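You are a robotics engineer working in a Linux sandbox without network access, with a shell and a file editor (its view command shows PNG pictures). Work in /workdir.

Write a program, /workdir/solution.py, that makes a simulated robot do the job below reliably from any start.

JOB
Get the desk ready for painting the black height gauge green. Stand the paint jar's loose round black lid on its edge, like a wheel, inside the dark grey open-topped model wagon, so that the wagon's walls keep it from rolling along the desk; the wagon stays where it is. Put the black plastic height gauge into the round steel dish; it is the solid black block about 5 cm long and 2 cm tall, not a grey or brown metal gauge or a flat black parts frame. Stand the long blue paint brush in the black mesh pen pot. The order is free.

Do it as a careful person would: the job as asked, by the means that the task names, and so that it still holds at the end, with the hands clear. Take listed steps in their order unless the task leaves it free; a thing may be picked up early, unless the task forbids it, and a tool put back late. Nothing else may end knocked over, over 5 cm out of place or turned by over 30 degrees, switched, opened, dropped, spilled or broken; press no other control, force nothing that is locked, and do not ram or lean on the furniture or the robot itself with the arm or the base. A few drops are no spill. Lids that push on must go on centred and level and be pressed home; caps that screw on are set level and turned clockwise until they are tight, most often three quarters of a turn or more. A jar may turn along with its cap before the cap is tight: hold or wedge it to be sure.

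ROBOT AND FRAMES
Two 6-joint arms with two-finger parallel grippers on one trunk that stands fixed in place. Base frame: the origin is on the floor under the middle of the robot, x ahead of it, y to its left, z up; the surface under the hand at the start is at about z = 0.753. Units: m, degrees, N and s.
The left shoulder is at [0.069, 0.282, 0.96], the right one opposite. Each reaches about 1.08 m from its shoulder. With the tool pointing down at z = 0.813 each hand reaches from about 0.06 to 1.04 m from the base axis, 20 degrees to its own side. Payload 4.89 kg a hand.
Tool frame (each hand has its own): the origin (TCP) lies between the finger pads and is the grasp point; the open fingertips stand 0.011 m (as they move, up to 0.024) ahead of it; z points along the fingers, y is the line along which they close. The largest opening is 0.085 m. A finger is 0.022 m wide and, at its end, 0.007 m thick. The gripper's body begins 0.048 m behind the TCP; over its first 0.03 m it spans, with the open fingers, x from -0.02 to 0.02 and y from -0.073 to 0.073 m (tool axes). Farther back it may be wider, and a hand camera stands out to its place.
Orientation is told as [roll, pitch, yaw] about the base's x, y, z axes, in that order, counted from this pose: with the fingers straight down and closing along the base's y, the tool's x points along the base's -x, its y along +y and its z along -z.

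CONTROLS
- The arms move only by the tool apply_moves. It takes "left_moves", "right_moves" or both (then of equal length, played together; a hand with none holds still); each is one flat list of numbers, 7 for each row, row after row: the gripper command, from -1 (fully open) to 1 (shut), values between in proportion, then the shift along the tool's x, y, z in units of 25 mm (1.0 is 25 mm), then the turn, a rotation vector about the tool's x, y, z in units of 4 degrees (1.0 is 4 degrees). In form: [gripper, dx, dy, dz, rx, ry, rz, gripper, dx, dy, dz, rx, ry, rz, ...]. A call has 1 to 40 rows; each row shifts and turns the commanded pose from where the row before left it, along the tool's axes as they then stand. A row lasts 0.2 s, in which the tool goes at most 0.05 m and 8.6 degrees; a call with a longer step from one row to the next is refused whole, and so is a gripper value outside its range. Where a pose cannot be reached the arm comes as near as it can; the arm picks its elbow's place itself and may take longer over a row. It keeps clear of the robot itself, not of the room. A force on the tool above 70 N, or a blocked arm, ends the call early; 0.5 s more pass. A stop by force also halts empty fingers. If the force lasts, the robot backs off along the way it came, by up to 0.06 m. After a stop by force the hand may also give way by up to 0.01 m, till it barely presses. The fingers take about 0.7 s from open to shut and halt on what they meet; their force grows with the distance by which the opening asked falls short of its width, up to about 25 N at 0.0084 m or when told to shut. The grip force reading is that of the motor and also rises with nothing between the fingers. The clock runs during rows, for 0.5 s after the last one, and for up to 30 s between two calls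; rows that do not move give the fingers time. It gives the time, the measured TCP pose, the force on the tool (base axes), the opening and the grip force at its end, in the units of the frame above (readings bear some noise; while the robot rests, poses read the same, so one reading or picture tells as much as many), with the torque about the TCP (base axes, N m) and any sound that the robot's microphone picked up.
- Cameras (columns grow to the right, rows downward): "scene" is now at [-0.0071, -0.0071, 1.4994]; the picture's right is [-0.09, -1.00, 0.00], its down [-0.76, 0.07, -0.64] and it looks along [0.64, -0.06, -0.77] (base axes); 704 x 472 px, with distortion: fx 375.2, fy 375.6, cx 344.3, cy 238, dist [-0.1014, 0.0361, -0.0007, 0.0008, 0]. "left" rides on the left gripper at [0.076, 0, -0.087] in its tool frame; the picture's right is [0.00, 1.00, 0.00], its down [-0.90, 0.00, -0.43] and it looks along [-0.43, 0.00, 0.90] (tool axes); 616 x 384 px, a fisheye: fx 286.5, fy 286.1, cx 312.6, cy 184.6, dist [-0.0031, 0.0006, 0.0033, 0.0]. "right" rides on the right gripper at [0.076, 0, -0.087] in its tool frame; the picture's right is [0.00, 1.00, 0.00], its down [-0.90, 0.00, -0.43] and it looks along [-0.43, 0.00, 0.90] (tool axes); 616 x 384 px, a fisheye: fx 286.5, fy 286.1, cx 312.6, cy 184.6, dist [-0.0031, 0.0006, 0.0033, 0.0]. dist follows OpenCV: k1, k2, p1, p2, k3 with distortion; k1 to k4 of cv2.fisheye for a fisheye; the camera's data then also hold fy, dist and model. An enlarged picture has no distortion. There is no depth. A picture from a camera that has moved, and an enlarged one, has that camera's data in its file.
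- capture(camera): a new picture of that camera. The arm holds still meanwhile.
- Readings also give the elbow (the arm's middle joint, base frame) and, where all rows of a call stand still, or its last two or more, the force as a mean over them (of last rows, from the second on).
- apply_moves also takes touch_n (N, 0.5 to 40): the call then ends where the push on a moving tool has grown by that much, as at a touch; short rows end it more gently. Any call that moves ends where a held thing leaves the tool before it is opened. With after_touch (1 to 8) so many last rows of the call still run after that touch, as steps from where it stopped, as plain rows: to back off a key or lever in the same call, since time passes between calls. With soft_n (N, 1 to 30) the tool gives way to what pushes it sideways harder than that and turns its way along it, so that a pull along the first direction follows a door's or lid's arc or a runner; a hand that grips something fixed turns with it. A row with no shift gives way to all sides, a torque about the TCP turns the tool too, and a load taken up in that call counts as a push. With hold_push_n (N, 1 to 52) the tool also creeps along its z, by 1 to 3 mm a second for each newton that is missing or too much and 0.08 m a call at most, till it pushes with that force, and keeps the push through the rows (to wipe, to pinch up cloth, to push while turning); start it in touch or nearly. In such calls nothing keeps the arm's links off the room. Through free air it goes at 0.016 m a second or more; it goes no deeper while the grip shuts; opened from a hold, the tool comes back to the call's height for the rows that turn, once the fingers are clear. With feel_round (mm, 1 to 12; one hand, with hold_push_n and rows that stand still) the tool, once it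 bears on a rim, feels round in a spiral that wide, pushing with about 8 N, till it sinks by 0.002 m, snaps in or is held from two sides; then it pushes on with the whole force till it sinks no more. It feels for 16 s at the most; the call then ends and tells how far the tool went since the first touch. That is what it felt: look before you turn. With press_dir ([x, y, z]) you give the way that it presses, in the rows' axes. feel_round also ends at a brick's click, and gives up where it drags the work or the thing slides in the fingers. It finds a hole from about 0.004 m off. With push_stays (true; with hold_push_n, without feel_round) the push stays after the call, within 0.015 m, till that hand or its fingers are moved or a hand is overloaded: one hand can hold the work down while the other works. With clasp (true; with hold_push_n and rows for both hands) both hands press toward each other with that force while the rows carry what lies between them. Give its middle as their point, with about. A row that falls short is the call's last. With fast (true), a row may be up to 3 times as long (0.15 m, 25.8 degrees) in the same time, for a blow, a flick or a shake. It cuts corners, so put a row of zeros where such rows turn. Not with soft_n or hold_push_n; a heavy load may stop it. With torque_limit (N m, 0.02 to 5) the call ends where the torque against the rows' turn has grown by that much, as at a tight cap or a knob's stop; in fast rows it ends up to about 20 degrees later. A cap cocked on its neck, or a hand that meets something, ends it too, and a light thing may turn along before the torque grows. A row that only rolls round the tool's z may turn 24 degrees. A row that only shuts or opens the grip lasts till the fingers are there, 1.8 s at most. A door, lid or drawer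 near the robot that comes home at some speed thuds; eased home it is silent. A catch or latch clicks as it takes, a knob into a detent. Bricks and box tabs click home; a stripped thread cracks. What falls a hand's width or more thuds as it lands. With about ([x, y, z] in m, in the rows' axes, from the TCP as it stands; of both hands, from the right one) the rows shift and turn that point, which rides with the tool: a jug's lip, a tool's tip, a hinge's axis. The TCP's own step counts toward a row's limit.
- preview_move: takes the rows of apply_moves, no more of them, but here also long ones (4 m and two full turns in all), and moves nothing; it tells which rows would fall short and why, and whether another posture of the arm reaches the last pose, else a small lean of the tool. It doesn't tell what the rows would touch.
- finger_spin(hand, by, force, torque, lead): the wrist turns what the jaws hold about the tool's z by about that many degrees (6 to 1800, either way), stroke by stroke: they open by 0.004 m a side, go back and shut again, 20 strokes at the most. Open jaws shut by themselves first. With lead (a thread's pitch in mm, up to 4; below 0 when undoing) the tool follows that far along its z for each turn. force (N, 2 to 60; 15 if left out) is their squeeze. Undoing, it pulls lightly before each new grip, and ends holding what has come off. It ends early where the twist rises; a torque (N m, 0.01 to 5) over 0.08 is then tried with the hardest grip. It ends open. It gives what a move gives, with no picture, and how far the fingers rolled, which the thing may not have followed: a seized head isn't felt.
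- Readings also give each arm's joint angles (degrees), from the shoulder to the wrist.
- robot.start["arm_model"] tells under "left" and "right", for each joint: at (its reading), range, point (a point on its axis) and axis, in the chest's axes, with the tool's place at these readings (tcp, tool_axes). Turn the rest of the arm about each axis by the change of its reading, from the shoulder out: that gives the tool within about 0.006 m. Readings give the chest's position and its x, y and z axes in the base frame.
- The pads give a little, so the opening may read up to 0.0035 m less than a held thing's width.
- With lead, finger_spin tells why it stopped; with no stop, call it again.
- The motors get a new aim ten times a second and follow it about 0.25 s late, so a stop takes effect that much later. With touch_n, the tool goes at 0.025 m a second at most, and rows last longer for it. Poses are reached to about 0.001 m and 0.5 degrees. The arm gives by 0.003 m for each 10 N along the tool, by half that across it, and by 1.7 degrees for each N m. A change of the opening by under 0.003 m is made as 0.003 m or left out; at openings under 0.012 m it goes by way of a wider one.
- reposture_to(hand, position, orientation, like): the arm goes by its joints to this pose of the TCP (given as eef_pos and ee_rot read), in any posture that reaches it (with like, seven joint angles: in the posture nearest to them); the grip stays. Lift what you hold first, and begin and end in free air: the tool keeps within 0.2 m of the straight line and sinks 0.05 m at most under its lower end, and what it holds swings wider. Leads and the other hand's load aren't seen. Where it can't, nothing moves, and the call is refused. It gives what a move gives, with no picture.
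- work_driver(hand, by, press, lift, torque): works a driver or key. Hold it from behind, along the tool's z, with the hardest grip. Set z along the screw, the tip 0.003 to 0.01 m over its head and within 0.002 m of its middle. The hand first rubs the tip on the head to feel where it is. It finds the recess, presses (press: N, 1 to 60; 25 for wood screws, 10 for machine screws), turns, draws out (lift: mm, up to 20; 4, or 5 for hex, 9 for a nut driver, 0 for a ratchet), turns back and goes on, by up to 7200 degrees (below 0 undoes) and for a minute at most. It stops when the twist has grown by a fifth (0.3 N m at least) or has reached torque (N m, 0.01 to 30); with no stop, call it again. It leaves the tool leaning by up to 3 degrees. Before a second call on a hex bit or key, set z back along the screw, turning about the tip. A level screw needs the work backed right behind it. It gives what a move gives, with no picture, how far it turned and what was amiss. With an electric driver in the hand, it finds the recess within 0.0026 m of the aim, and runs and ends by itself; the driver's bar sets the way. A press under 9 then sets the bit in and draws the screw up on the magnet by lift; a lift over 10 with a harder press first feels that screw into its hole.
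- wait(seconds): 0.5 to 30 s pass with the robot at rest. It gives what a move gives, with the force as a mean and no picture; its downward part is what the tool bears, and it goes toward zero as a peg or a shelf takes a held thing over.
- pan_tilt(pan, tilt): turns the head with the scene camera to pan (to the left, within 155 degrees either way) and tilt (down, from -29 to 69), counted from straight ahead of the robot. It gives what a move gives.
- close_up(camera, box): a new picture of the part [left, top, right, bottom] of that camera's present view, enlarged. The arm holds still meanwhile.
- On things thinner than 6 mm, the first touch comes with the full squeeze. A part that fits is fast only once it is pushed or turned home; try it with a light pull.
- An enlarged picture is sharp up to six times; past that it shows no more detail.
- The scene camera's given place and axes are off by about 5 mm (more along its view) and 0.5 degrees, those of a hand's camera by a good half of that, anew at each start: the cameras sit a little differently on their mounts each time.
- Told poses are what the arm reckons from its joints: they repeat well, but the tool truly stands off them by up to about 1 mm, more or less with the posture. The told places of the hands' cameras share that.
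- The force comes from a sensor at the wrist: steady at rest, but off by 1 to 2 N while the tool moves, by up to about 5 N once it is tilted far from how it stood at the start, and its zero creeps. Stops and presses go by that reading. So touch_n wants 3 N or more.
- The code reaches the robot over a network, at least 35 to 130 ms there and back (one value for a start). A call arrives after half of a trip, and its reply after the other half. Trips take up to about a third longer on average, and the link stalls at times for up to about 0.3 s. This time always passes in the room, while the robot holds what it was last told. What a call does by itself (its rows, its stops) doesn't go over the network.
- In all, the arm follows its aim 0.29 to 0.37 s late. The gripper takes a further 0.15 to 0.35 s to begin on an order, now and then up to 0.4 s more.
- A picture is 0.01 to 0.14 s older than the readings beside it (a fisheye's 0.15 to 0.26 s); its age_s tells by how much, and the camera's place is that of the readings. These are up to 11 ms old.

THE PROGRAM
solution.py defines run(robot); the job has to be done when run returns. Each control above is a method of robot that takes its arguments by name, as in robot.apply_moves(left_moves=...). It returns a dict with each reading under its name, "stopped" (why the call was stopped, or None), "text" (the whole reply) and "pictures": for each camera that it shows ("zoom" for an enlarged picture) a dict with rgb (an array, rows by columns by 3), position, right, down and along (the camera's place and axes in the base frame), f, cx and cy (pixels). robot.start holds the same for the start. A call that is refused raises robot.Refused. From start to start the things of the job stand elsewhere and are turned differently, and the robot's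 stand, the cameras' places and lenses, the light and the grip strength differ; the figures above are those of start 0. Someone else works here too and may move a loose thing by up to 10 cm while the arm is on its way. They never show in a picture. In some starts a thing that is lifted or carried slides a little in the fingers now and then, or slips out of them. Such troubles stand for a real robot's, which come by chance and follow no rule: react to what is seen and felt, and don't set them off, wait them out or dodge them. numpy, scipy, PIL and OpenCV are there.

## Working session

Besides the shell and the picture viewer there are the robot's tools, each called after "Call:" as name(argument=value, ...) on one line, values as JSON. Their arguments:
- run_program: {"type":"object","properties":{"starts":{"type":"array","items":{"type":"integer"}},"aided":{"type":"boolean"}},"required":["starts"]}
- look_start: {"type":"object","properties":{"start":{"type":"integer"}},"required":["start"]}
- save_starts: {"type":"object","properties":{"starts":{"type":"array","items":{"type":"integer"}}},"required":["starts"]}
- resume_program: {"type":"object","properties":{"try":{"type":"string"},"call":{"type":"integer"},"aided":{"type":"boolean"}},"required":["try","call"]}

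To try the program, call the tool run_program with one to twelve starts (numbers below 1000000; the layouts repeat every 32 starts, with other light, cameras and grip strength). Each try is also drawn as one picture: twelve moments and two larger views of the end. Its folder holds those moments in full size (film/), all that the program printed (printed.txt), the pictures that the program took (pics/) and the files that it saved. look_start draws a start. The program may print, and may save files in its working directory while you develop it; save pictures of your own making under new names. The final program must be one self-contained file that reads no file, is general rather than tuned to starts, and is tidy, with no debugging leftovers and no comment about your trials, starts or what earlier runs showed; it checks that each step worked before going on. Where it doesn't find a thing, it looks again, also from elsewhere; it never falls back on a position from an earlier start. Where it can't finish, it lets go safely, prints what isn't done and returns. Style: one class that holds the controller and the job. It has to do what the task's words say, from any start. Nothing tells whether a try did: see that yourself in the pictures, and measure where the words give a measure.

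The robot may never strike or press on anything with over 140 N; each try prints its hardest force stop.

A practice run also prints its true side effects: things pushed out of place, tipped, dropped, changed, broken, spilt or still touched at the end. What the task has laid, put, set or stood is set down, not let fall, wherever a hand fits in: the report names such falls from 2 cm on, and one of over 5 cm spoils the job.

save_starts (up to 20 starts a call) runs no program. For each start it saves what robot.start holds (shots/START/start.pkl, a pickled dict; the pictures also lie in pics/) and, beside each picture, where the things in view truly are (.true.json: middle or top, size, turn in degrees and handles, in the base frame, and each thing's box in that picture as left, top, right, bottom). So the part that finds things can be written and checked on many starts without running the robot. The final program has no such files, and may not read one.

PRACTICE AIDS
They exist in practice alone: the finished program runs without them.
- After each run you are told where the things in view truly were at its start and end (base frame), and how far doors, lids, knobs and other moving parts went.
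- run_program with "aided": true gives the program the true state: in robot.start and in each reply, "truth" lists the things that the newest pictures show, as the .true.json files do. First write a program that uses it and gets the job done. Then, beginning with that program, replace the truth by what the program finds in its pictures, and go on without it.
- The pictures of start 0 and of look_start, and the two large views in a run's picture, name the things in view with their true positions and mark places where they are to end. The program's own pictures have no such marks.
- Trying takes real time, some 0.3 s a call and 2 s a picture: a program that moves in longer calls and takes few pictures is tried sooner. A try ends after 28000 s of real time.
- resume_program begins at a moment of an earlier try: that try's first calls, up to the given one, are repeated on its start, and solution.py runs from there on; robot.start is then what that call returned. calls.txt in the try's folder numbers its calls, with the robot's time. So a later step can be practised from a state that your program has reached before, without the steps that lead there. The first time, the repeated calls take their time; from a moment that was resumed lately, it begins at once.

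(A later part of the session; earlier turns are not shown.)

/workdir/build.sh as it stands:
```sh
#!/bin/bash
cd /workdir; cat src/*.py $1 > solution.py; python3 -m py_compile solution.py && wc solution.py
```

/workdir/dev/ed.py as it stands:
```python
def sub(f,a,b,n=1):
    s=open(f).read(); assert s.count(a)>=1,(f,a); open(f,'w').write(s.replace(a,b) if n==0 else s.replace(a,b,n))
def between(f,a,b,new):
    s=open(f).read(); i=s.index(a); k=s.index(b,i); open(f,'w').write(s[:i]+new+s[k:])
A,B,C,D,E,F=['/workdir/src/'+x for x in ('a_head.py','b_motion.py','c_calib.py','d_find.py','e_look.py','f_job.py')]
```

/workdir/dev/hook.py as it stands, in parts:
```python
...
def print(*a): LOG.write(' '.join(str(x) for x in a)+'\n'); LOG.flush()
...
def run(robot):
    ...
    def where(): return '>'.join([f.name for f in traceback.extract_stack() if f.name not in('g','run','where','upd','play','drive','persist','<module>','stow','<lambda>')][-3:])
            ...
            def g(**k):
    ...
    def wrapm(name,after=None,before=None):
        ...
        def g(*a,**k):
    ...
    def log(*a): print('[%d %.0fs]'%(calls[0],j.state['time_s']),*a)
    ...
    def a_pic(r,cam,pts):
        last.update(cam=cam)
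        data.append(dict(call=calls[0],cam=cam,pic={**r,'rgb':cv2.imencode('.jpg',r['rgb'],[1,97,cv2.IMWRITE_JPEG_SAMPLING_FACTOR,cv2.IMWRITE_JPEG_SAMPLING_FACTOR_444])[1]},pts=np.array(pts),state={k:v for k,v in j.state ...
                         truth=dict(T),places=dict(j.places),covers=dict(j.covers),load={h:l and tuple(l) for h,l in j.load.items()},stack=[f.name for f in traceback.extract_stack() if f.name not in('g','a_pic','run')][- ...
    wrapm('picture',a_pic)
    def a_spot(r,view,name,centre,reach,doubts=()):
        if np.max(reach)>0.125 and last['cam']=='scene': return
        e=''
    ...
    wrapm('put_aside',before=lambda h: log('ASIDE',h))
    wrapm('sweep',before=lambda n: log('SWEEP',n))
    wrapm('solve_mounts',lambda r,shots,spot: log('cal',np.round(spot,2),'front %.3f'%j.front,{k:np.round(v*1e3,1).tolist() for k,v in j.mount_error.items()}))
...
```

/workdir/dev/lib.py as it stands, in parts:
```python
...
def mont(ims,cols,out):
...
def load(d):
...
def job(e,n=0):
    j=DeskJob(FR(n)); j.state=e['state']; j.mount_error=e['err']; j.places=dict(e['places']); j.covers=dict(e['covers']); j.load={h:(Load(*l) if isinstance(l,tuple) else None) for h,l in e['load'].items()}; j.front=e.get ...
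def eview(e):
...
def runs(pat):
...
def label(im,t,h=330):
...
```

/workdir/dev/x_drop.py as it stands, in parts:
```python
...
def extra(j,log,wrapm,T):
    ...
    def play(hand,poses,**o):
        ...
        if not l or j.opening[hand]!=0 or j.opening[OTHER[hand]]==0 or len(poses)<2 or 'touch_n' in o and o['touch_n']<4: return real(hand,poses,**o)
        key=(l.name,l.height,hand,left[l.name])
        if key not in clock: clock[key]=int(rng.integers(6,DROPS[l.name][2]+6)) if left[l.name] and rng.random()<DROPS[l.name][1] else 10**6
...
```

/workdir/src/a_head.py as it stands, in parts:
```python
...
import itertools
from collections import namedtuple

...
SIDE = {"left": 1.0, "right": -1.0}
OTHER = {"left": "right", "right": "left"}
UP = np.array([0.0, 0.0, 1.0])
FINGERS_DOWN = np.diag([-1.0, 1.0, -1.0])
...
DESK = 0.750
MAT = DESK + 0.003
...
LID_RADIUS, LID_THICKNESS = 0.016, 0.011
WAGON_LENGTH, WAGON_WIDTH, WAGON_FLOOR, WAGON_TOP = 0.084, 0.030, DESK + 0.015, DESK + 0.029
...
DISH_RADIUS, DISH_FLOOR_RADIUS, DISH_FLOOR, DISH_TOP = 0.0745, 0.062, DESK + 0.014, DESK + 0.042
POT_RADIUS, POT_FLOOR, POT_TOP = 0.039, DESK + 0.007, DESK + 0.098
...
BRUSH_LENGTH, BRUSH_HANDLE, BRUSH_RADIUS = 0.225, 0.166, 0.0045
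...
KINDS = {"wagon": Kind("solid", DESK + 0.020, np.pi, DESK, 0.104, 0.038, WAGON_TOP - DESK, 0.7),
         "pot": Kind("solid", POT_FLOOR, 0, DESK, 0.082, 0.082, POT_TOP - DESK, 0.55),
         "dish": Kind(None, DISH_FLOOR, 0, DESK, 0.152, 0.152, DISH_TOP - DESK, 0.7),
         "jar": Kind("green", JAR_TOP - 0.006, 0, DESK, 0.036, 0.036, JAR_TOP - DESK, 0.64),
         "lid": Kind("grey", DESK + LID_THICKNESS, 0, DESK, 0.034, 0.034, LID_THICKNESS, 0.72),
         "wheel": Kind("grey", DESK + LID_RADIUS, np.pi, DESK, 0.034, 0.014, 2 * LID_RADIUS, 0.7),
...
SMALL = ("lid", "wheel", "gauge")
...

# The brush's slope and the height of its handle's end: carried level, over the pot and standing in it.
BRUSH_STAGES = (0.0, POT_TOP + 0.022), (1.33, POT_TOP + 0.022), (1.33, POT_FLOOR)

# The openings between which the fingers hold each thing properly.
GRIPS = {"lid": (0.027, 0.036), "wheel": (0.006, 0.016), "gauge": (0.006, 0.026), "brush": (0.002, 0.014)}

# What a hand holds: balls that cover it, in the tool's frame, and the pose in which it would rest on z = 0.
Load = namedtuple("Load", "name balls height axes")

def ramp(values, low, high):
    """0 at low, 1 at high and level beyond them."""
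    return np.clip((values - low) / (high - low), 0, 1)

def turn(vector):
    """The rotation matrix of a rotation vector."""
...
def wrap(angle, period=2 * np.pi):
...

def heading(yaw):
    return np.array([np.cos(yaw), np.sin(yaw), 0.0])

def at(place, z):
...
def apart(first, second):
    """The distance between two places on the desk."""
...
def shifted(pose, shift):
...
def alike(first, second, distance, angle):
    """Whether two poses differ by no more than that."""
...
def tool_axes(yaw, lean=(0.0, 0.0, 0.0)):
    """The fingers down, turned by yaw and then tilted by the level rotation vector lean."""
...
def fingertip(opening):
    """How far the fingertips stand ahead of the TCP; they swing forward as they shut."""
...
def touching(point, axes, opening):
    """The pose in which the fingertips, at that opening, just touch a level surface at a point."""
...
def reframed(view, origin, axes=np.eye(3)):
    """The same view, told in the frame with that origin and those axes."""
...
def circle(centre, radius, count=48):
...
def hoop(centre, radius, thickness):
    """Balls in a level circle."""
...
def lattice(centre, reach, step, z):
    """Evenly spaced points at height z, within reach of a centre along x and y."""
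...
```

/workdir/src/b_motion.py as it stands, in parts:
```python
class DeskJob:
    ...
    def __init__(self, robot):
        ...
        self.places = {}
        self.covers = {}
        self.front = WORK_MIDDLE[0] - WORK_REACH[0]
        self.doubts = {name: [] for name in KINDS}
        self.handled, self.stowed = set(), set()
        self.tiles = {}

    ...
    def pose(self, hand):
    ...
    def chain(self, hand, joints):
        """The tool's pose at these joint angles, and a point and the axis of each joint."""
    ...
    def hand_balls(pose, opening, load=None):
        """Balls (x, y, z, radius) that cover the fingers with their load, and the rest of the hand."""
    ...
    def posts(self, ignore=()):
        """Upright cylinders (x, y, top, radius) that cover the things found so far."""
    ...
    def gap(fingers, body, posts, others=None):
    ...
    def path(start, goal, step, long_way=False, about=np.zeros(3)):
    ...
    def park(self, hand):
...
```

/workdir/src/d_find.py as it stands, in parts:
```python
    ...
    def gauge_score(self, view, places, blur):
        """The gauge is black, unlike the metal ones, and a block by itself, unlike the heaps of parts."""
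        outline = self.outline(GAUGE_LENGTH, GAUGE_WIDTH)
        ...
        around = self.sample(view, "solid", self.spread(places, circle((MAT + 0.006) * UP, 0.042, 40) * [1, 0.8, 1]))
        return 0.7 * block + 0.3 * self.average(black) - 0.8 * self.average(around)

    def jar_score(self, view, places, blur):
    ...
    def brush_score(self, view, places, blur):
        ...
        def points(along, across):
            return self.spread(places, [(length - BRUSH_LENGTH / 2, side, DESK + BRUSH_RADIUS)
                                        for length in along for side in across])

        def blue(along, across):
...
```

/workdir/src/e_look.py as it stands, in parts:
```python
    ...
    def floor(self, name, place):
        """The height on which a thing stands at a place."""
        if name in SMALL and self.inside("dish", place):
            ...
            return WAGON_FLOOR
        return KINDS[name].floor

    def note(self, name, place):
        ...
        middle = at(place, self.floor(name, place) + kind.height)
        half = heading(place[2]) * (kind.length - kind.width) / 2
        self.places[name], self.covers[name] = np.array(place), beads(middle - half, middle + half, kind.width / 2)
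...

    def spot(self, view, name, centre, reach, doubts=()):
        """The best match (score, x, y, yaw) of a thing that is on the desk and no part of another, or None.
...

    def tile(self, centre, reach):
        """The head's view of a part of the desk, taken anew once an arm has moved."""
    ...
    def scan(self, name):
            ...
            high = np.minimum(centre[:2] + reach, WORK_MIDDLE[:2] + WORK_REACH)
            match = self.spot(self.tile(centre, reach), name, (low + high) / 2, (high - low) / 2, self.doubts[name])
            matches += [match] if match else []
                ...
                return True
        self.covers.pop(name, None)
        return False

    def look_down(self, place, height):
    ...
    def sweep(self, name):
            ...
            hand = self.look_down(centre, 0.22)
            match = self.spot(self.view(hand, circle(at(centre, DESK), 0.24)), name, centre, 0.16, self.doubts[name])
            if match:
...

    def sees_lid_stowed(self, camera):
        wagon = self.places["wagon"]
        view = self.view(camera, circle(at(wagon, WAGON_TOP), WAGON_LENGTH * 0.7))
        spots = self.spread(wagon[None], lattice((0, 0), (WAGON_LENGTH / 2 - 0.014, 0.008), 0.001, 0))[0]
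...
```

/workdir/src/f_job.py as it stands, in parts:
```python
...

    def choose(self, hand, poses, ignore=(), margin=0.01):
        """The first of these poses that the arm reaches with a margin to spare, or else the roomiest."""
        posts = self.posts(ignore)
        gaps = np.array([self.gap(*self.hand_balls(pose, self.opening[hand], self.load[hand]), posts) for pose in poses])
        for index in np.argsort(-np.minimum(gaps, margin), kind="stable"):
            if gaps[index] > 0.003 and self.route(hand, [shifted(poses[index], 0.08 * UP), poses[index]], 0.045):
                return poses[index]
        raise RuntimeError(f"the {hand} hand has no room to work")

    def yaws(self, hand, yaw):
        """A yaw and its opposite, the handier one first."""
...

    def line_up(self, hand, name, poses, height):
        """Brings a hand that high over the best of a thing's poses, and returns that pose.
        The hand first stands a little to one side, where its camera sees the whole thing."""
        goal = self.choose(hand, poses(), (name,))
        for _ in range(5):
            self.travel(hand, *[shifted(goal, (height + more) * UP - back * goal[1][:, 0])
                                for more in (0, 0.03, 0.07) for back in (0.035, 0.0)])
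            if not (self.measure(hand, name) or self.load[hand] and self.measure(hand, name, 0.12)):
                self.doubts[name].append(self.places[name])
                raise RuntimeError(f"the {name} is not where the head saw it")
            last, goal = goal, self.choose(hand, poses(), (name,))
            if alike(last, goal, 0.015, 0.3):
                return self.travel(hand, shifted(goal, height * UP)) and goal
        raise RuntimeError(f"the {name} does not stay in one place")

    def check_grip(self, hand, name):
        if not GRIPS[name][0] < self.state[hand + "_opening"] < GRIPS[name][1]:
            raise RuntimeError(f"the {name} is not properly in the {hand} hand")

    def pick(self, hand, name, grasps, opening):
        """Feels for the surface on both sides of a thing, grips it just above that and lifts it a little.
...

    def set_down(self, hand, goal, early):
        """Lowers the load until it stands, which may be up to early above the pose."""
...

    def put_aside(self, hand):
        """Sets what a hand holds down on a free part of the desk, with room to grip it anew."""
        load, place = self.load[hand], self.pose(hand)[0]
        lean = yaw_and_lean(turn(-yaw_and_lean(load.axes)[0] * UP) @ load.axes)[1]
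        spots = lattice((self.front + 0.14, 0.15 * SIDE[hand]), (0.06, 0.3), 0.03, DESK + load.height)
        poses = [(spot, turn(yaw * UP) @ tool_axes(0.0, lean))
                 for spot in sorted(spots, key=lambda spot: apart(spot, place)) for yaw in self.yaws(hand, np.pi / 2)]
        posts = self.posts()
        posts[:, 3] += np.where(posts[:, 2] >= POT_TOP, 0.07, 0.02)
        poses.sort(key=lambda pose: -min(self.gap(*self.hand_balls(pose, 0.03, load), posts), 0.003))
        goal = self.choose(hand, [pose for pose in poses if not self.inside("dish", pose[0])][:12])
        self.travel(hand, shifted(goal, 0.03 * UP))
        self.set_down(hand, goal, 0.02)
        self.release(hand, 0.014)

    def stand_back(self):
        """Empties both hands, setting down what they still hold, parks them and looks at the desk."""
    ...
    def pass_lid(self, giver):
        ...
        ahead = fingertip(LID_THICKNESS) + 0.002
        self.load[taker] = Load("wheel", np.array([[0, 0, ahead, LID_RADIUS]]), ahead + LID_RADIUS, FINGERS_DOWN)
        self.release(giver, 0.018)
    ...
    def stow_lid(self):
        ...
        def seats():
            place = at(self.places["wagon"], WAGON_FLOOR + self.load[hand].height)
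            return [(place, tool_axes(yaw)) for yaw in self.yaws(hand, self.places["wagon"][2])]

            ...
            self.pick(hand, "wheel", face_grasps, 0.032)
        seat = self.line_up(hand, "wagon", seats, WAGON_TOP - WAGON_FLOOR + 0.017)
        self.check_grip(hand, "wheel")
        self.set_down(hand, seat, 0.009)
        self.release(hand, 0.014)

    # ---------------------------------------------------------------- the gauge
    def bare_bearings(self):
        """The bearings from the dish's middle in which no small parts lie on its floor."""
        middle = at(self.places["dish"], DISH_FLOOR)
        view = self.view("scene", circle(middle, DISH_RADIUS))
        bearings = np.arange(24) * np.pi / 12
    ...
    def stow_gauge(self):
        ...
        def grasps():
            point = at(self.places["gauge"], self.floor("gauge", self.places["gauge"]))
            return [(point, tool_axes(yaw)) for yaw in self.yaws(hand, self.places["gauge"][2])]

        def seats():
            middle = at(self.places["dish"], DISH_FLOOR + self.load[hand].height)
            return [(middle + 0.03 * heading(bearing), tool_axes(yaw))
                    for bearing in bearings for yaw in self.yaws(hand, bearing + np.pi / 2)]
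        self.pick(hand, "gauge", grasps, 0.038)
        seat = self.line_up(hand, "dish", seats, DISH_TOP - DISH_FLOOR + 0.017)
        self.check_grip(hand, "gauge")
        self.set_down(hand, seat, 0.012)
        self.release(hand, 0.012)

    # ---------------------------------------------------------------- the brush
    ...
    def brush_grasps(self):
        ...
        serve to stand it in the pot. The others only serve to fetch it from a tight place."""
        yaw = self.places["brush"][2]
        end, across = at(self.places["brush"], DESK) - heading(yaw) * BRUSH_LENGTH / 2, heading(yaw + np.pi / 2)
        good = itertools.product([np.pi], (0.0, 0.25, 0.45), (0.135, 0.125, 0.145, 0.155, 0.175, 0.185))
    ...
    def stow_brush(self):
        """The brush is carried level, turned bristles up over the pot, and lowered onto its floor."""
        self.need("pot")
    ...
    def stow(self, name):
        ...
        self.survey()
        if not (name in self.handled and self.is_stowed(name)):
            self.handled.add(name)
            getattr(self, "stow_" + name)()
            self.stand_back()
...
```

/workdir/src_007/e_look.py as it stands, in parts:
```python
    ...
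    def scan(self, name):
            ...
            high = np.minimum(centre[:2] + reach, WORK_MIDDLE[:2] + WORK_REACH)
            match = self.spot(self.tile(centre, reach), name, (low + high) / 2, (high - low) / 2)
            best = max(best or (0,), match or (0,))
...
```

View /workdir/view/s.png

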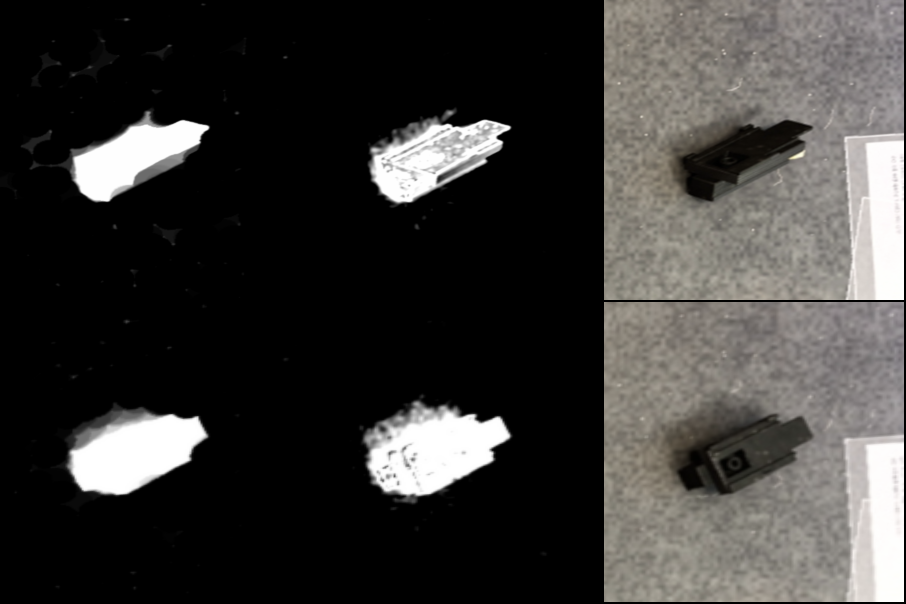

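```bash
cd /workdir/dev; cat > mk_g.py <<'E'
from lib import *
# cache of views for finder tests: head tiles, sweeps and measures
out=[]; seen=set()
for d in runs('007*')+runs('010*')+runs('012*'):
    for e in load(d):
        if any(l is not None for l in e['load'].values()) or not e['err']['left'].any(): continue
        st=e['stack']; c=e['pts'].mean(0); size=np.ptp(e['pts'][:,0])
        t=e['truth'].get('black height gauge'); g=tuple(np.round(t['centre'],2)) if t else None
        kind='tile' if 'tile' in st and size<0.36 else 'sweep' if st[-2]=='sweep' else 'meas' if st[-2]=='measure' and abs(size-0.128)<0.003 else None
        key=(d,kind,e['cam'],tuple(np.round(c,2)),g if g and apart(g,c)<0.3 else None)
        if not kind or key in seen: continue
        seen.add(key); e['kind']=kind; e['run']=d[14:]; e['pic']['rgb']=cv2.imencode('.jpg',e['pic']['rgb'],[1,97,cv2.IMWRITE_JPEG_SAMPLING_FACTOR,cv2.IMWRITE_JPEG_SAMPLING_FACTOR_444])[1]; out.append(e)
pickle.dump(out,open('gviews.pkl','wb')); import collections; print(collections.Counter((e['kind'],e['cam']=='scene') for e in out))
E
python3 mk_g.py
cat > t_g3.py <<'E'
from lib import *
from multiprocessing import Pool
def one(e):
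    e['pic']['rgb']=cv2.imdecode(e['pic']['rgb'],1); j,v=eview(e); c=e['pts'].mean(0); t=e['truth']['black height gauge']['centre']
    reach={'tile':0.17,'sweep':0.16,'meas':0.025}[e['kind']]
    dz=0
    if j.inside('dish',t) and apart(t,c)<0.3: t=(9,9,9)
    R=[]; others=j.posts(ignore=('gauge','brush')); tl=e['truth']['green paint lid']['centre']
    for s,*p in j.search(v,'gauge',c,reach):
        true=apart(p,t)<0.022 or apart(p,t)<0.035 and e['run']=='010_start11'
        if not true and (s<0.5 or p[0]<j.front or abs(p[1])>0.64 or p[0]>0.95 or j.inside('dish',p) or apart(p,tl)<0.03 or not (np.linalg.norm(others[:,:2]-p[:2],axis=1)>others[:,3]).all()): continue
        o=j.overhead(v,p,0.045,0.762,0.0006)[0].astype(np.uint8)
        R.append((true,s,e['kind'],e['cam'],e['run'],e['call'],p,o))
    tr=[r for r in R if r[0]][:1]
    return tr+[r for r in R if not r[0]]
if __name__=='__main__':
    V=pickle.load(open('gviews.pkl','rb'))
    R=sum(Pool(2).map(one,V,8),[]); pickle.dump(R,open('gres.pkl','wb'))
    for k in ('tile','sweep','meas'):
        for h in (1,0):
            for t in (1,0):
                s=[r[1] for r in R if r[0]==t and r[2]==k and (r[3]=='scene')==h]
                if s: print(k,'head' if h else 'hand','true' if t else 'FALSE',len(s),np.percentile(s,[0,10,50,90,100]).round(2))
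    F=sorted([r for r in R if not r[0]],key=lambda r:-r[1]); G=[]
    for r in F:
        if sum(apart(r[6],g[6])<0.08 and (r[3]=='scene')==(g[3]=='scene') for g in G)<2: G.append(r)
    Tt=sorted([r for r in R if r[0]],key=lambda r:r[1])
    mont([label(r[7],'%.2f %s %s'%(r[1],r[3][0],r[4][2:3]+'_'+r[4][9:]),150) for r in G[:16]+Tt[:24]],8,'s.png')
E
time python3 t_g3.py
```

```text
Counter({('tile', True): 251, ('meas', True): 54, ('meas', False): 46, ('sweep', False): 36})
tile head true 70 [0.49 0.61 0.89 0.95 0.98]
tile head FALSE 385 [0.5  0.52 0.58 0.69 1.  ]
sweep hand true 2 [0.82 0.83 0.86 0.89 0.9 ]
sweep hand FALSE 41 [0.5  0.51 0.53 0.63 0.71]
meas head true 47 [0.7  0.78 0.92 0.96 0.97]
meas head FALSE 12 [0.5  0.51 0.55 0.73 0.79]
meas hand true 41 [0.48 0.85 0.92 0.95 0.97]
real	1m6.806s
user	2m7.557s
sys	0m3.006s
```

View /workdir/view/s.png

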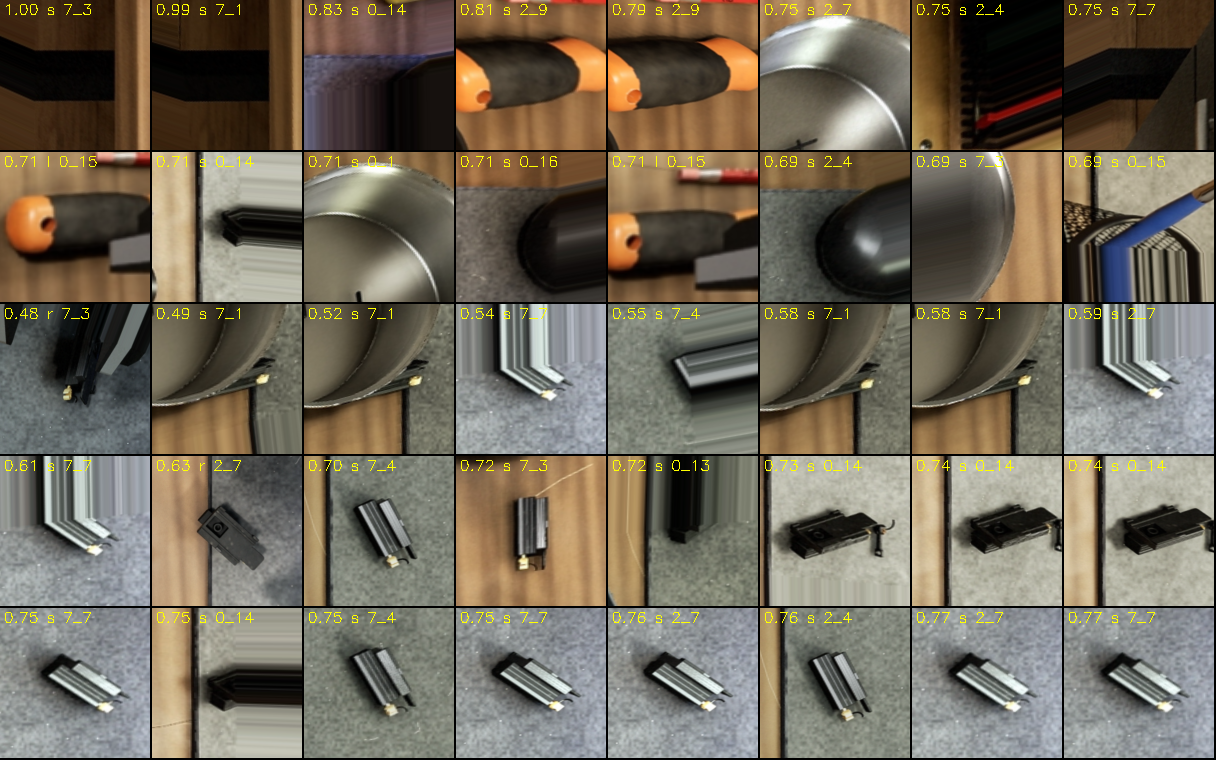

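```bash
cd /workdir; grep -E "brush|Setback" runs/008_start4/log.txt | grep -v None | cut -c1-210 | head -14; sed -n '/def stow_brush/,/the whole job/p' runs/008_start4/solution.py; grep -E "DROP brush|see scene brush|shut left|held" runs/012_start{4,7,10}/log.txt | cut -c6-130
```

```text
[32 37s] see scene brush 0.86 (0.356 0.351 288) err +2.2 -2.6 +0
[82 110s] see scene brush 0.86 (0.356 0.351 288) err +2.3 -2.6 +0
Setback: the gauge is not where the head saw it.
[111 130s] see scene brush 0.86 (0.356 0.351 288) err +1.8 -2.8 +0
[151 178s] see scene brush 0.86 (0.356 0.351 289) err +2.4 -2.6 +1
[154 187s] see left brush 0.83 (0.354 0.354 288) err +0.4 +0.2 -0
[158 194s] preclose brush 0.94 0.2
   ~ slid 161 _run_code>stow_brush>travel brush [-22.   0.  20.] -> [-77.  31. 170.] op 0.0
   ! stopped 161 _run_code>stow_brush>travel stopped in row 13 (left hand): the held thing left the tool; the comma [[0.4435, 0.3451, 0.9439]] t 201.3
Setback: the left hand stopped: stopped in row 13 (left hand): the held thing left the tool; the commanded pose is now the measured one.
[171 212s] see scene brush 0.91 (0.437 0.333 293) err +1.7 -3.1 +2
[174 220s] see left brush 0.89 (0.435 0.336 291) err +0.3 -0.3 +0
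[178 228s] preclose brush 0.91 0.7
   ~ slid 187 stow_brush>release>grip brush [-21.  -0.  20.] -> [-35.  -2.  31.] op 0.034
    def stow_brush(self):
        """The brush goes in with its bristles up, and leans across the head's line of sight."""
        self.need("pot")
        self.need("brush")
        hand = "left" if self.places["brush"][1] + self.places["pot"][1] > -0.2 else "right"
        self.pick(hand, "brush", self.brush_grasps, 0.03)
        end, way = self.held_brush(hand)
        if way[0] < 0 or end[0] * way[0] + (end[2] - fingertip(0.009)) * way[2] > -0.12:
            raise RuntimeError("the brush lies too tight to be gripped near its bristles")
        height = (POT_TOP - POT_FLOOR + 0.02) * UP
        sight = np.arctan2(self.places["pot"][1], self.places["pot"][0])
        for azimuth in sight - SIDE[hand] * np.radians([90, 65, 115, 45, -90, -115, -65]):
            seat = self.brush_seat(hand, azimuth)
            if (self.gap(*self.hand_balls(seat, 0.03), self.posts()) > 0.005
                    and self.clear_route(hand, shifted(seat, height), about=end)
                    and self.route(hand, [shifted(seat, height), seat], 0.045)):
                break
        else:
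            raise RuntimeError("the arm cannot bring the brush over the pot")
        for _ in range(5):
            self.travel(hand, shifted(seat, height), about=self.held_brush(hand)[0])
            self.check_grip(hand, "brush")
            self.measure_held_brush(hand)
            if not (self.measure("scene", "pot") or self.measure("scene", "pot", 0.12)):
                raise RuntimeError("the pot is no longer where it was")
            last, seat = seat, self.brush_seat(hand, azimuth)
            if alike(last, seat, 0.012, 0.1):
                break
        self.move(hand, shifted(seat, height))
        self.set_down(hand, seat, 0.012)
        self.release(hand, 0.025)

    # ---------------------------------------------------------------- the whole job
012_start4/log.txt:[42 38s] see scene brush 0.94 (0.357 0.352 289) err +3.2 -1.5 +1
012_start4/log.txt:[67 69s] shut left 0.032
012_start4/log.txt:[103 115s] see scene brush 0.93 (0.355 0.352 288) err +1.4 -2.2 +0
012_start4/log.txt:[124 115s] see scene brush 0.94 (0.357 0.352 289) err +3.2 -1.5 +1
012_start4/log.txt:[152 170s] see scene brush 0.93 (0.355 0.351 288) err +1.4 -2.5 +0
012_start4/log.txt:[174 186s] see scene brush 0.93 (0.355 0.352 288) err +1.3 -2.3 +0
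012_start4/log.txt:[191 199s] see scene brush 0.92 (0.357 0.352 289) err +2.5 -2.3 +1
012_start4/log.txt:[208 212s] see scene brush 0.92 (0.356 0.352 289) err +2.1 -2.4 +1
012_start4/log.txt:[225 226s] see scene brush 0.93 (0.357 0.352 289) err +3.0 -1.9 +1
012_start4/log.txt:[242 238s] see scene brush 0.93 (0.356 0.352 289) err +2.3 -2.3 +1
012_start4/log.txt:[253 257s] shut left 0.0092
012_start4/log.txt:[261 269s] held [-0.14   0.     0.029] [ 0.999  0.    -0.036]
012_start4/log.txt:[266 276s] DROP brush [0.57  0.423 1.004] lean 74
012_start4/log.txt:[278 288s] see scene brush 0.81 (0.658 0.352 305) err +1.1 -2.5 +2
012_start4/log.txt:[295 314s] shut left 0.0088
012_start4/log.txt:[302 321s] DROP brush [0.671 0.331 0.86 ] lean 0
012_start4/log.txt:[314 332s] see scene brush 0.77 (0.659 0.352 304) err +2.1 -1.4 +2
012_start4/log.txt:[331 357s] shut left 0.0092
012_start4/log.txt:[339 367s] held [-0.14   0.     0.026] [ 1.     0.    -0.022]
012_start7/log.txt:[45 43s] see scene brush 0.97 (0.512 0.129 274) err +0.0 -0.9 +0
012_start7/log.txt:[81 90s] shut left 0.0109
012_start7/log.txt:   ! stopped 90 stow_lid>line_up>travel stopped in row 4 (left hand): the held thing left the tool; the co
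012_start7/log.txt:Setback: the left hand stopped: stopped in row 4 (left hand): the held thing left the tool; the commanded 
012_start7/log.txt:[103 113s] see scene brush 0.96 (0.512 0.130 274) err +0.1 +0.0 +0
012_start7/log.txt:[124 113s] see scene brush 0.97 (0.512 0.130 274) err +0.1 +0.0 +0
012_start7/log.txt:[152 165s] see scene brush 0.98 (0.512 0.129 274) err -0.1 -0.7 +0
012_start7/log.txt:[175 188s] see scene brush 0.97 (0.512 0.129 274) err -0.1 -1.4 +0
012_start7/log.txt:[224 244s] see scene brush 0.99 (0.512 0.129 274) err -0.1 -0.7 +0
012_start7/log.txt:[237 262s] see scene brush 0.96 (0.541 0.218 279) err -0.6 -0.4 -0
012_start7/log.txt:[251 284s] shut left 0.0092
012_start7/log.txt:   ! stopped 256 _run_code>stow_brush>travel stopped in row 11 (left hand): the held thing left the tool; 
012_start7/log.txt:Setback: the left hand stopped: stopped in row 11 (left hand): the held thing left the tool; the commanded
012_start7/log.txt:[266 300s] see scene brush 0.98 (0.626 0.238 296) err -1.8 -1.9 +2
012_start7/log.txt:[281 325s] shut left 0.0089
012_start7/log.txt:[288 333s] DROP brush [0.638 0.217 0.889] lean 0
012_start7/log.txt:[298 344s] see scene brush 0.98 (0.630 0.240 298) err -0.3 -1.8 +2
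012_start7/log.txt:[313 368s] shut left 0.0092
012_start7/log.txt:[321 378s] held [-0.139  0.     0.026] [ 1.     0.    -0.026]
012_start10/log.txt:[45 42s] see scene brush 0.94 (0.574 0.165 233) err -1.9 -1.5 +1
012_start10/log.txt:[57 66s] shut left 0.032
012_start10/log.txt:[91 111s] see scene brush 0.94 (0.576 0.167 233) err -0.0 +1.5 +1
012_start10/log.txt:[122 156s] see scene brush 0.94 (0.574 0.165 233) err -2.0 -1.4 +1
012_start10/log.txt:[131 173s] shut left 0.0092
012_start10/log.txt:[138 183s] DROP brush [0.71  0.261 0.889] lean 0
012_start10/log.txt:[149 194s] see scene brush 0.98 (0.679 0.267 316) err +0.1 +1.6 -0
012_start10/log.txt:[164 219s] shut left 0.0092
012_start10/log.txt:[172 229s] held [-0.134  0.     0.021] [ 1.     0.    -0.013]
```

```bash
cd /workdir && cp -r src src_012 && python3 - <<'E'
exec(open('/workdir/dev/ed.py').read())
# ---- head
between(A,"# The brush's slope and","# The openings between",'''# The brush's slope, and the height of its handle's end and its distance from the pot's axis:
# carried level, turned up beside the pot, over the pot and standing in it.
BRUSH_STAGES = (0.0, DESK + 0.06, 0.07), (1.2, POT_TOP + 0.02, 0.06), (1.33, POT_TOP + 0.022, 0.0), (1.33, POT_FLOOR, 0.0)

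''')
between(A,"# What a hand holds","\n\ndef ramp",'''# What a hand holds, with balls that cover it in the tool's frame.
Load = namedtuple("Load", "name balls")
''')
sub(A,'''def heading(yaw):
    return np.array([np.cos(yaw), np.sin(yaw), 0.0])''','''def heading(yaw, slope=0.0):
    return np.array([np.cos(yaw) * np.cos(slope), np.sin(yaw) * np.cos(slope), np.sin(slope)])''')
sub(B,"        self.covers = {}\n","        self.covers = {}\n        self.slopes = dict.fromkeys(KINDS, 0.0)\n")
# ---- find
sub(D,'''            return self.spread(places, [(length - BRUSH_LENGTH / 2, side, DESK + BRUSH_RADIUS)
                                        for length in along for side in across])
''','''            line = np.outer(along - BRUSH_LENGTH / 2, heading(0.0, self.slopes["brush"]))
            return self.spread(places, np.vstack([line + [0, side, DESK + BRUSH_RADIUS] for side in across]))
''')
sub(D,'''        """The gauge is black, unlike the metal ones, and a block by itself, unlike the heaps of parts."""''','''        """The gauge is black, unlike the metal ones. It is a block by itself, unlike the heaps of parts
        and unlike the grip of a tool, which goes on in another colour at both ends."""''')
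sub(D,'''        return 0.7 * block + 0.3 * self.average(black) - 0.8 * self.average(around)
''','''        warm = self.sample(view, "warm", self.spread(places, circle((MAT + 0.015) * UP, 0.03, 4)))
        grip = np.nan_to_num(ramp(warm[:, ::2].min(1) - warm[:, 1::2].max(1), 0.05, 0.12))
        return 0.7 * block + 0.3 * self.average(black) - 0.8 * self.average(around) - 0.4 * grip
''')
# ---- look
sub(E,'''        """The height on which a thing stands at a place."""''','''        """The height on which a thing stands at a place; for one that leans, the height under its middle."""''')
sub(E,"        return KINDS[name].floor\n","        return KINDS[name].floor + abs(np.sin(self.slopes[name])) * KINDS[name].length / 2\n")
sub(E,"half = heading(place[2]) * (kind.length","half = heading(place[2], self.slopes[name]) * (kind.length")
between(E,"    def spot(","    def tile(",'''    def spot(self, view, name, centre, reach, lenience=0.0):
        """The best match (score, x, y, yaw) of a thing that is on the desk and no part of another, or None.
        A match loses some of its score for each time that a hand has missed the thing there."""
        if name in SMALL and "dish" in self.covers:
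            wall = zip(np.linspace(DESK + 0.007, DISH_TOP - 0.005, 4), np.linspace(DISH_FLOOR_RADIUS + 0.003, DISH_RADIUS - 0.003, 4))
            view = self.masked(view, np.vstack([hoop(at(self.places["dish"], z), radius, 0.005) for z, radius in wall]))
        view = reframed(view, (self.floor(name, centre) - KINDS[name].floor) * UP)
        others = self.posts(ignore=self.covers if name == "brush" else (name, "brush"))
        return max(((score - 0.1 * sum(apart(place, doubt) < 0.02 for doubt in self.doubts[name]), *place)
                    for score, *place in self.search(view, name, centre, reach)
                    if score >= KINDS[name].least - lenience and place[0] > self.front - 0.005
                    and (np.linalg.norm(others[:, :2] - place[:2], axis=1) > others[:, 3]).all()), default=None)

    def measure(self, camera, name, reach=0.025, lenience=0.0):
        """Looks for a thing round its last place and notes where it is; tells whether it was seen."""
        kind, place = KINDS[name], self.places[name]
        centre = at(place, kind.z + self.floor(name, place) - kind.floor)
        match = self.spot(self.view(camera, circle(centre, kind.length / 2 + reach + 0.015)), name, centre, reach, lenience)
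        if match:
            self.note(name, match[1:])
        return bool(match)

''')
sub(E,", (high - low) / 2, self.doubts[name])",", (high - low) / 2)")
sub(E,"name, centre, 0.16, self.doubts[name])","name, centre, 0.16)")
sub(E,'''            self.covers.pop(name, None)
        for name in names:''','''            self.covers.pop(name, None)
            self.slopes[name] = 0.0
        for name in names:''')
sub(E,"    def sees_lid_stowed(",'''    def find_brush_slope(self):
        """A brush that has fallen may lean on something. Finds the slope on which the head and a hand agree."""
        centre = self.places["brush"]
        area = np.vstack([circle(at(centre, z), 0.18) for z in (DESK, POT_TOP)])
        self.stand_back()
        head, hand = self.view("scene", area), self.view(self.look_down(centre, 0.28), area)
        fits = []
        for slope in sorted(np.radians(np.arange(-56, 57, 4)), key=abs):
            self.slopes["brush"] = slope
            above = self.spot(hand, "brush", centre, 0.1)
            if above:
                beside = self.spot(head, "brush", above[1:], 0.012)
                agreement = beside[0] - abs(wrap(above[3] - beside[3])) - 10 * apart(above[1:], beside[1:]) if beside else 0
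                fits.append((above[0] + max(agreement, 0) - 0.1 * abs(slope), slope, above[1:]))
                if fits[-1][0] > 1.75 and slope == 0:
                    break
        if not fits:
            raise RuntimeError("the brush is not where the head saw it")
        _, self.slopes["brush"], place = max(fits)
        self.note("brush", place)

    def sees_lid_stowed(''')
# ---- job
between(F,"    def choose(","    def yaws(",'''    def choose(self, hand, poses, ignore=(), margin=0.01):
        """The first of these poses that the arm reaches with a margin to spare, or else the roomiest, or None."""
        posts = self.posts(ignore)
        gaps = np.array([self.gap(*self.hand_balls(pose, self.opening[hand], self.load[hand]), posts) for pose in poses])
        for index in np.argsort(-np.minimum(gaps, margin), kind="stable"):
            if gaps[index] > 0.003 and self.route(hand, [shifted(poses[index], 0.08 * UP), poses[index]], 0.045):
                return poses[index]
        return None

''')
between(F,"    def line_up(","    def check_grip(",'''    def line_up(self, hand, name, poses, height):
        """Brings a hand that high over the best of a thing's poses and returns it, or None if none has room.
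        The hand first stands a little to one side, where its camera sees the whole thing."""
        goal = self.choose(hand, poses(), (name,))
        for _ in range(5):
            if not goal:
                return None
            self.travel(hand, *[shifted(goal, (height + more) * UP - back * goal[1][:, 0])
                                for more in (0, 0.03, 0.07) for back in (0.035, 0.0)])
            if not (self.measure(hand, name, lenience=0.1) or self.load[hand] and self.measure(hand, name, 0.12)):
                self.doubts[name].append(self.places[name])
                raise RuntimeError(f"the {name} is not where the head saw it")
            last, goal = goal, self.choose(hand, poses(), (name,))
            if goal and alike(last, goal, 0.015, 0.3):
                self.travel(hand, shifted(goal, height * UP))
                return goal
        raise RuntimeError(f"the {name} does not stay in one place")

''')
between(F,"    def pick(","    def set_down(",'''    def drag(self, hand, name):
        """Draws a thing out of a tight place, with the tips of the shut fingers on its top."""
        def tops():
            top = at(self.places[name], self.floor(name, self.places[name]) + KINDS[name].height)
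            return [touching(top, tool_axes(yaw), 0.0) for yaw in sorted(np.arange(-6, 6) * np.pi / 6, key=abs)]

        def room(shift):
            gaps = [self.gap(*self.hand_balls(shifted(top, share * shift - KINDS[name].height * UP), 0.0), self.posts((name,)))
                    for share in (0.25, 0.5, 0.75, 1.0)]
            return min(sum(gaps), 2 * (top[0][0] + shift[0] - self.front))

        self.grip(hand, 0.0)
        top = self.line_up(hand, name, tops, 0.03)
        if top:
            self.feel(hand, shifted(top, -0.7 * KINDS[name].height * UP), 0.02, step=0.002)
            shift = max(circle(np.zeros(3), 0.05, 16), key=room)
            self.play(hand, self.path(self.pose(hand), shifted(self.pose(hand), shift), 0.003), hold_push_n=4.0)
            self.move(hand, shifted(self.pose(hand), 0.02 * UP), step=0.005)

    def pick(self, hand, name, grasps, opening):
        """Feels for the surface on both sides of a thing, grips it just above that and lifts it a little.
        Each grasp is a point under the thing and the tool's axes. After a miss, another grasp comes first."""
        def poses():
            poses = [touching(*grasp, opening) for grasp in grasps()]
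            return poses[self.misses[name] % 4:] + poses

        self.grip(hand, opening)
        grasp = self.line_up(hand, name, poses, KINDS[name].height + 0.022)
        if not grasp:
            self.drag(hand, name)
            raise RuntimeError(f"there was no room for the fingers beside the {name}")
        self.misses[name] += 1
        if self.feel(hand, shifted(grasp, -0.005 * UP), 0.009, step=0.002) > 0.03:
            raise RuntimeError(f"the fingers met something on the way down to the {name}")
        felt = self.pose(hand)[0][2] - grasp[0][2]
        swing = fingertip(np.mean(GRIPS[name])) - fingertip(opening)
        self.move(hand, shifted(grasp, (felt + swing + 0.0007) * UP))
        self.grip(hand, 0.0)
        self.check_grip(hand, name)
        place, axes = self.pose(hand)
        balls = self.covers.pop(name)
        balls[:, :3] = (balls[:, :3] + (felt - KINDS[name].height / 2) * UP - place) @ axes
        self.load[hand] = Load(name, balls)
        self.move(hand, shifted((place, axes), 0.015 * UP), step=0.005)
        self.check_grip(hand, name)
        self.misses[name] -= 1

    def resting(self, hand, point, yaw):
        """The pose, at that yaw, in which the load rests level on a surface at a point."""
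        name, balls = self.load[hand]
        way = balls[-1] - balls[0]
        pitch = turn([0, np.arctan(way[2] / way[0]) if name == "brush" else 0.0, 0])
        return point + ((pitch @ balls[0, :3])[2] + KINDS[name].height / 2) * UP, tool_axes(yaw) @ pitch

''')
between(F,"    def put_aside(","    def stand_back(",'''    def put_aside(self, hand):
        """Sets what a hand holds down on a free part of the desk, with room to grip it anew."""
        spots = lattice((self.front + 0.14, 0.15 * SIDE[hand]), (0.06, 0.3), 0.03, DESK)
        poses = [self.resting(hand, spot, yaw) for spot in sorted(spots, key=lambda spot: apart(spot, self.pose(hand)[0]))
                 if not self.inside("dish", spot) for yaw in self.yaws(hand, np.pi / 2)]
        posts = self.posts()
        posts[:, 3] += np.where(posts[:, 2] >= POT_TOP, 0.07, 0.02)
        poses.sort(key=lambda pose: -min(self.gap(*self.hand_balls(pose, 0.03, self.load[hand]), posts), 0.003))
        goal = self.choose(hand, poses[:40]) or poses[0]
        self.travel(hand, shifted(goal, 0.03 * UP))
        self.set_down(hand, goal, 0.02)
        self.release(hand, 0.014)

''')
sub(F,'''Load("wheel", np.array([[0, 0, ahead, LID_RADIUS]]), ahead + LID_RADIUS, FINGERS_DOWN)''','''Load("wheel", np.array([[0, 0, ahead, LID_RADIUS]]))''')
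sub(F,'''            place = at(self.places["wagon"], WAGON_FLOOR + self.load[hand].height)
            return [(place, tool_axes(yaw)) for yaw in self.yaws(hand, self.places["wagon"][2])]''','''            wagon = self.places["wagon"]
            return [self.resting(hand, at(wagon, WAGON_FLOOR), yaw) for yaw in self.yaws(hand, wagon[2])]''')
sub(F,'''        seat = self.line_up(hand, "wagon", seats, WAGON_TOP - WAGON_FLOOR + 0.017)
        self.check_grip(hand, "wheel")
        self.set_down(hand, seat, 0.009)
        self.release(hand, 0.014)
''','''        self.put_in(hand, "wagon", seats, WAGON_TOP - WAGON_FLOOR, 0.009)
''')
sub(F,'''            middle = at(self.places["dish"], DISH_FLOOR + self.load[hand].height)
            return [(middle + 0.03 * heading(bearing), tool_axes(yaw))''','''            middle = at(self.places["dish"], DISH_FLOOR)
            return [self.resting(hand, middle + 0.03 * heading(bearing), yaw)''')
sub(F,'''        seat = self.line_up(hand, "dish", seats, DISH_TOP - DISH_FLOOR + 0.017)
        self.check_grip(hand, "gauge")
        self.set_down(hand, seat, 0.012)
        self.release(hand, 0.012)
''','''        self.put_in(hand, "dish", seats, DISH_TOP - DISH_FLOOR, 0.012)
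''')
sub(F,'''            point = at(self.places["gauge"], self.floor("gauge", self.places["gauge"]))
            return [(point, tool_axes(yaw)) for yaw in self.yaws(hand, self.places["gauge"][2])]''','''            place = self.places["gauge"]
            return [(at(place, self.floor("gauge", place)) + along * heading(place[2]), tool_axes(yaw))
                    for along in (0.0, 0.007, -0.007) for yaw in self.yaws(hand, place[2])]''')
sub(F,"    def put_aside(",'''    def put_in(self, hand, home, seats, depth, early):
        """Lines the load up over a container of that depth, sets it down in the best of its seats and lets go."""
        name = self.load[hand].name
        seat = self.line_up(hand, home, seats, depth + 0.017)
        if not seat:
            raise RuntimeError(f"there is no room for the hand over the {home}")
        self.check_grip(hand, name)
        self.set_down(hand, seat, early)
        self.release(hand, 0.013)

    def put_aside(''')
between(F,'''        yaw = self.places["brush"][2]
        end, across''',"    def stow_brush(",'''        place, slope = self.places["brush"], self.slopes["brush"]
        middle, way = at(place, self.floor("brush", place)), heading(place[2], slope)
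        good = itertools.product([np.pi], (0.0, 0.25, 0.45), (0.135, 0.155, 0.125, 0.175, 0.145, 0.185))
        poor = itertools.product((0.0, np.pi), (0.0, 0.3, -0.3), (0.115, 0.135, 0.095, 0.155, 0.075, 0.18))
        last = itertools.product((0.0, np.pi), (0.0, -0.3, -0.5), (0.06, 0.045))
        grasps = []
        for flip, pitch, length in itertools.chain(good, poor, last):
            point = middle + (length - BRUSH_LENGTH / 2) * way
            lean = (pitch - slope) * heading(place[2] + np.pi / 2)
            grasps.append((at(point, max(point[2] - 0.012, DESK)), tool_axes(place[2] + flip, lean)))
        return grasps

    def brush_poses(self, hand, azimuth):
        """The poses that hold the brush at each stage of its way, with its bristles toward that azimuth."""
        end, way = self.held_brush(hand)
        poses = []
        for slope, z, distance in BRUSH_STAGES:
            axes = tool_axes(azimuth + np.pi, (slope + np.arctan2(way[2], way[0])) * np.cross(heading(azimuth), UP))
            poses.append((at(self.places["pot"], z) + distance * heading(azimuth) - axes @ end, axes))
        return poses

    def brush_azimuth(self, hand):
        """The way in which the brush is to lean in the pot: across the head's line of sight, if the arm can."""
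        sight = np.arctan2(self.places["pot"][1], self.places["pot"][0])
        for azimuth in sight - SIDE[hand] * np.radians([75, 90, 55, 115, 40, -75, -90, -55]):
            level, *stages = self.brush_poses(hand, azimuth)
            carry = self.clear_route(hand, level) or self.clear_route(hand, shifted(level, 0.05 * UP))
            rest = carry and self.route(hand, stages, 0.025, (carry[0][-1], carry[1][-1]), self.held_brush(hand)[0])
            if rest and self.route_gaps(hand, rest, 0.03, None).min() > 0.005 and self.reaches(hand, carry[0] + rest[0]):
                return azimuth
        raise RuntimeError("the arm cannot bring the brush over the pot")

''')
between(F,'''        """The brush is carried level, turned''',"    # ---------------------------------------------------------------- the whole job",'''        """The brush is carried low and level, turned bristles up beside the pot and lowered onto its floor."""
        self.need("pot")
        self.need("brush")
        if self.tries["brush"] > 1:
            self.find_brush_slope()
        hand = "left" if self.places["brush"][1] + self.places["pot"][1] > -0.2 else "right"
        self.park(OTHER[hand])
        self.pick(hand, "brush", self.brush_grasps, 0.03)
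        end, way = self.held_brush(hand)
        if way[0] < 0 or end[0] * way[0] + (end[2] - fingertip(0.009)) * way[2] > -0.12:
            raise RuntimeError("the brush lies too tight to be gripped near its bristles")
        azimuth = self.brush_azimuth(hand)
        level, beside, over, seat = self.brush_poses(hand, azimuth)
        self.travel(hand, level, shifted(level, 0.05 * UP))
        self.travel(hand, beside, about=end)
        for _ in range(5):
            self.travel(hand, over, about=self.held_brush(hand)[0])
            self.check_grip(hand, "brush")
            self.measure_held_brush(hand)
            if not (self.measure("scene", "pot") or self.measure("scene", "pot", 0.12)):
                raise RuntimeError("the pot is no longer where it was")
            over, seat = self.brush_poses(hand, azimuth)[-2:]
            if alike(self.pose(hand), over, 0.015, 0.1):
                break
        self.move(hand, over)
        self.set_down(hand, seat, 0.012)
        self.release(hand, 0.025)

''')
sub(F,'''        if not (name in self.handled and self.is_stowed(name)):
            self.handled.add(name)
''','''        self.tries[name] += 1
        if self.tries[name] == 1 or not self.is_stowed(name):
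''')
sub(B,"        self.handled, self.stowed = set(), set()\n","        self.tries, self.misses = Counter(), Counter()\n        self.stowed = set()\n")
sub(A,"from collections import namedtuple","from collections import Counter, namedtuple")
sub('/workdir/dev/hook.py',"def a_spot(r,view,name,centre,reach,doubts=()):\n","def a_spot(r,view,name,centre,reach,lenience=0):\n        if 'find_brush_slope' in where(): return\n")
sub('/workdir/dev/hook.py',"    wrapm('sweep',","    wrapm('drag',before=lambda h,n: log('DRAG',h,n))\n    wrapm('find_brush_slope',lambda r: log('SLOPE %.0f'%np.degrees(j.slopes['brush']),np.round(j.places['brush'],3),T['art brush']['centre'],T['art brush']['yaw']))\n    wrapm('sweep',")
sub('/workdir/dev/hook.py',"front=j.front,","front=j.front,slopes=dict(j.slopes),")
sub('/workdir/dev/lib.py',"(Load(*l) if","(Load(*l[:2]) if")
sub('/workdir/dev/x_drop.py',"key=(l.name,l.height,hand,left[l.name])","key=(l.name,hand,sum(j.tries.values()))")
E
./build.sh "dev/hook.py dev/x_drop.py"; cd dev; cat > t_sl.py <<'E'
from lib import *
# offline: slope fit from the stored head and hand views of a propped brush
for run,hc,ac in (('012_start0',163,167),('012_start0',183,187),('012_start5',362,366),('012_start5',401,405),('012_start7',298,302),('012_start4',278,284)):
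    D={e['call']:e for e in load('/workdir/runs/'+run)}
    j,head=eview(D[hc]); _,hand=eview(D[ac]); j.places['brush']=D[ac]['places']['brush']
    j.stand_back=lambda:0; j.look_down=lambda *a:'left'; j.view=lambda c,a: head if c=='scene' else hand
    t=time.time(); j.find_brush_slope(); tr=D[ac]['truth']['art brush']
    print(run,hc,'%.0fs'%(time.time()-t),np.degrees(j.slopes['brush']).round(),j.places['brush'][:2],np.degrees(wrap(j.places['brush'][2])).round(),tr['centre'],tr['yaw'])
E
python3 t_sl.py; python3 t_g3.py
```

```text
 1402  8862 77711 solution.py
012_start0 163 5s -28.0 [0.6094 0.2532] -37.0 [0.608, 0.256, 0.806] -37.0
012_start0 183 5s -24.0 [0.6126 0.2535] -39.0 [0.608, 0.256, 0.806] -37.0
012_start5 362 6s -28.0 [0.6604 0.1767] -52.0 [0.66, 0.179, 0.807] -51.0
012_start5 401 6s -28.0 [0.66  0.177] -51.0 [0.66, 0.179, 0.807] -51.0
012_start7 298 0s 0.0 [0.6319 0.2441] -62.0 [0.63, 0.242, 0.753] -64.0
012_start4 278 5s 0.0 [0.6594 0.3525] -59.0 [0.657, 0.354, 0.754] -57.0
tile head true 70 [0.49 0.61 0.89 0.95 0.98]
tile head FALSE 386 [0.5  0.51 0.58 0.69 1.  ]
sweep hand true 2 [0.82 0.83 0.86 0.89 0.9 ]
sweep hand FALSE 37 [0.5  0.51 0.54 0.64 0.71]
meas head true 47 [0.7  0.78 0.92 0.96 0.97]
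meas head FALSE 13 [0.5  0.51 0.55 0.73 0.79]
meas hand true 41 [0.48 0.85 0.92 0.95 0.97]
```

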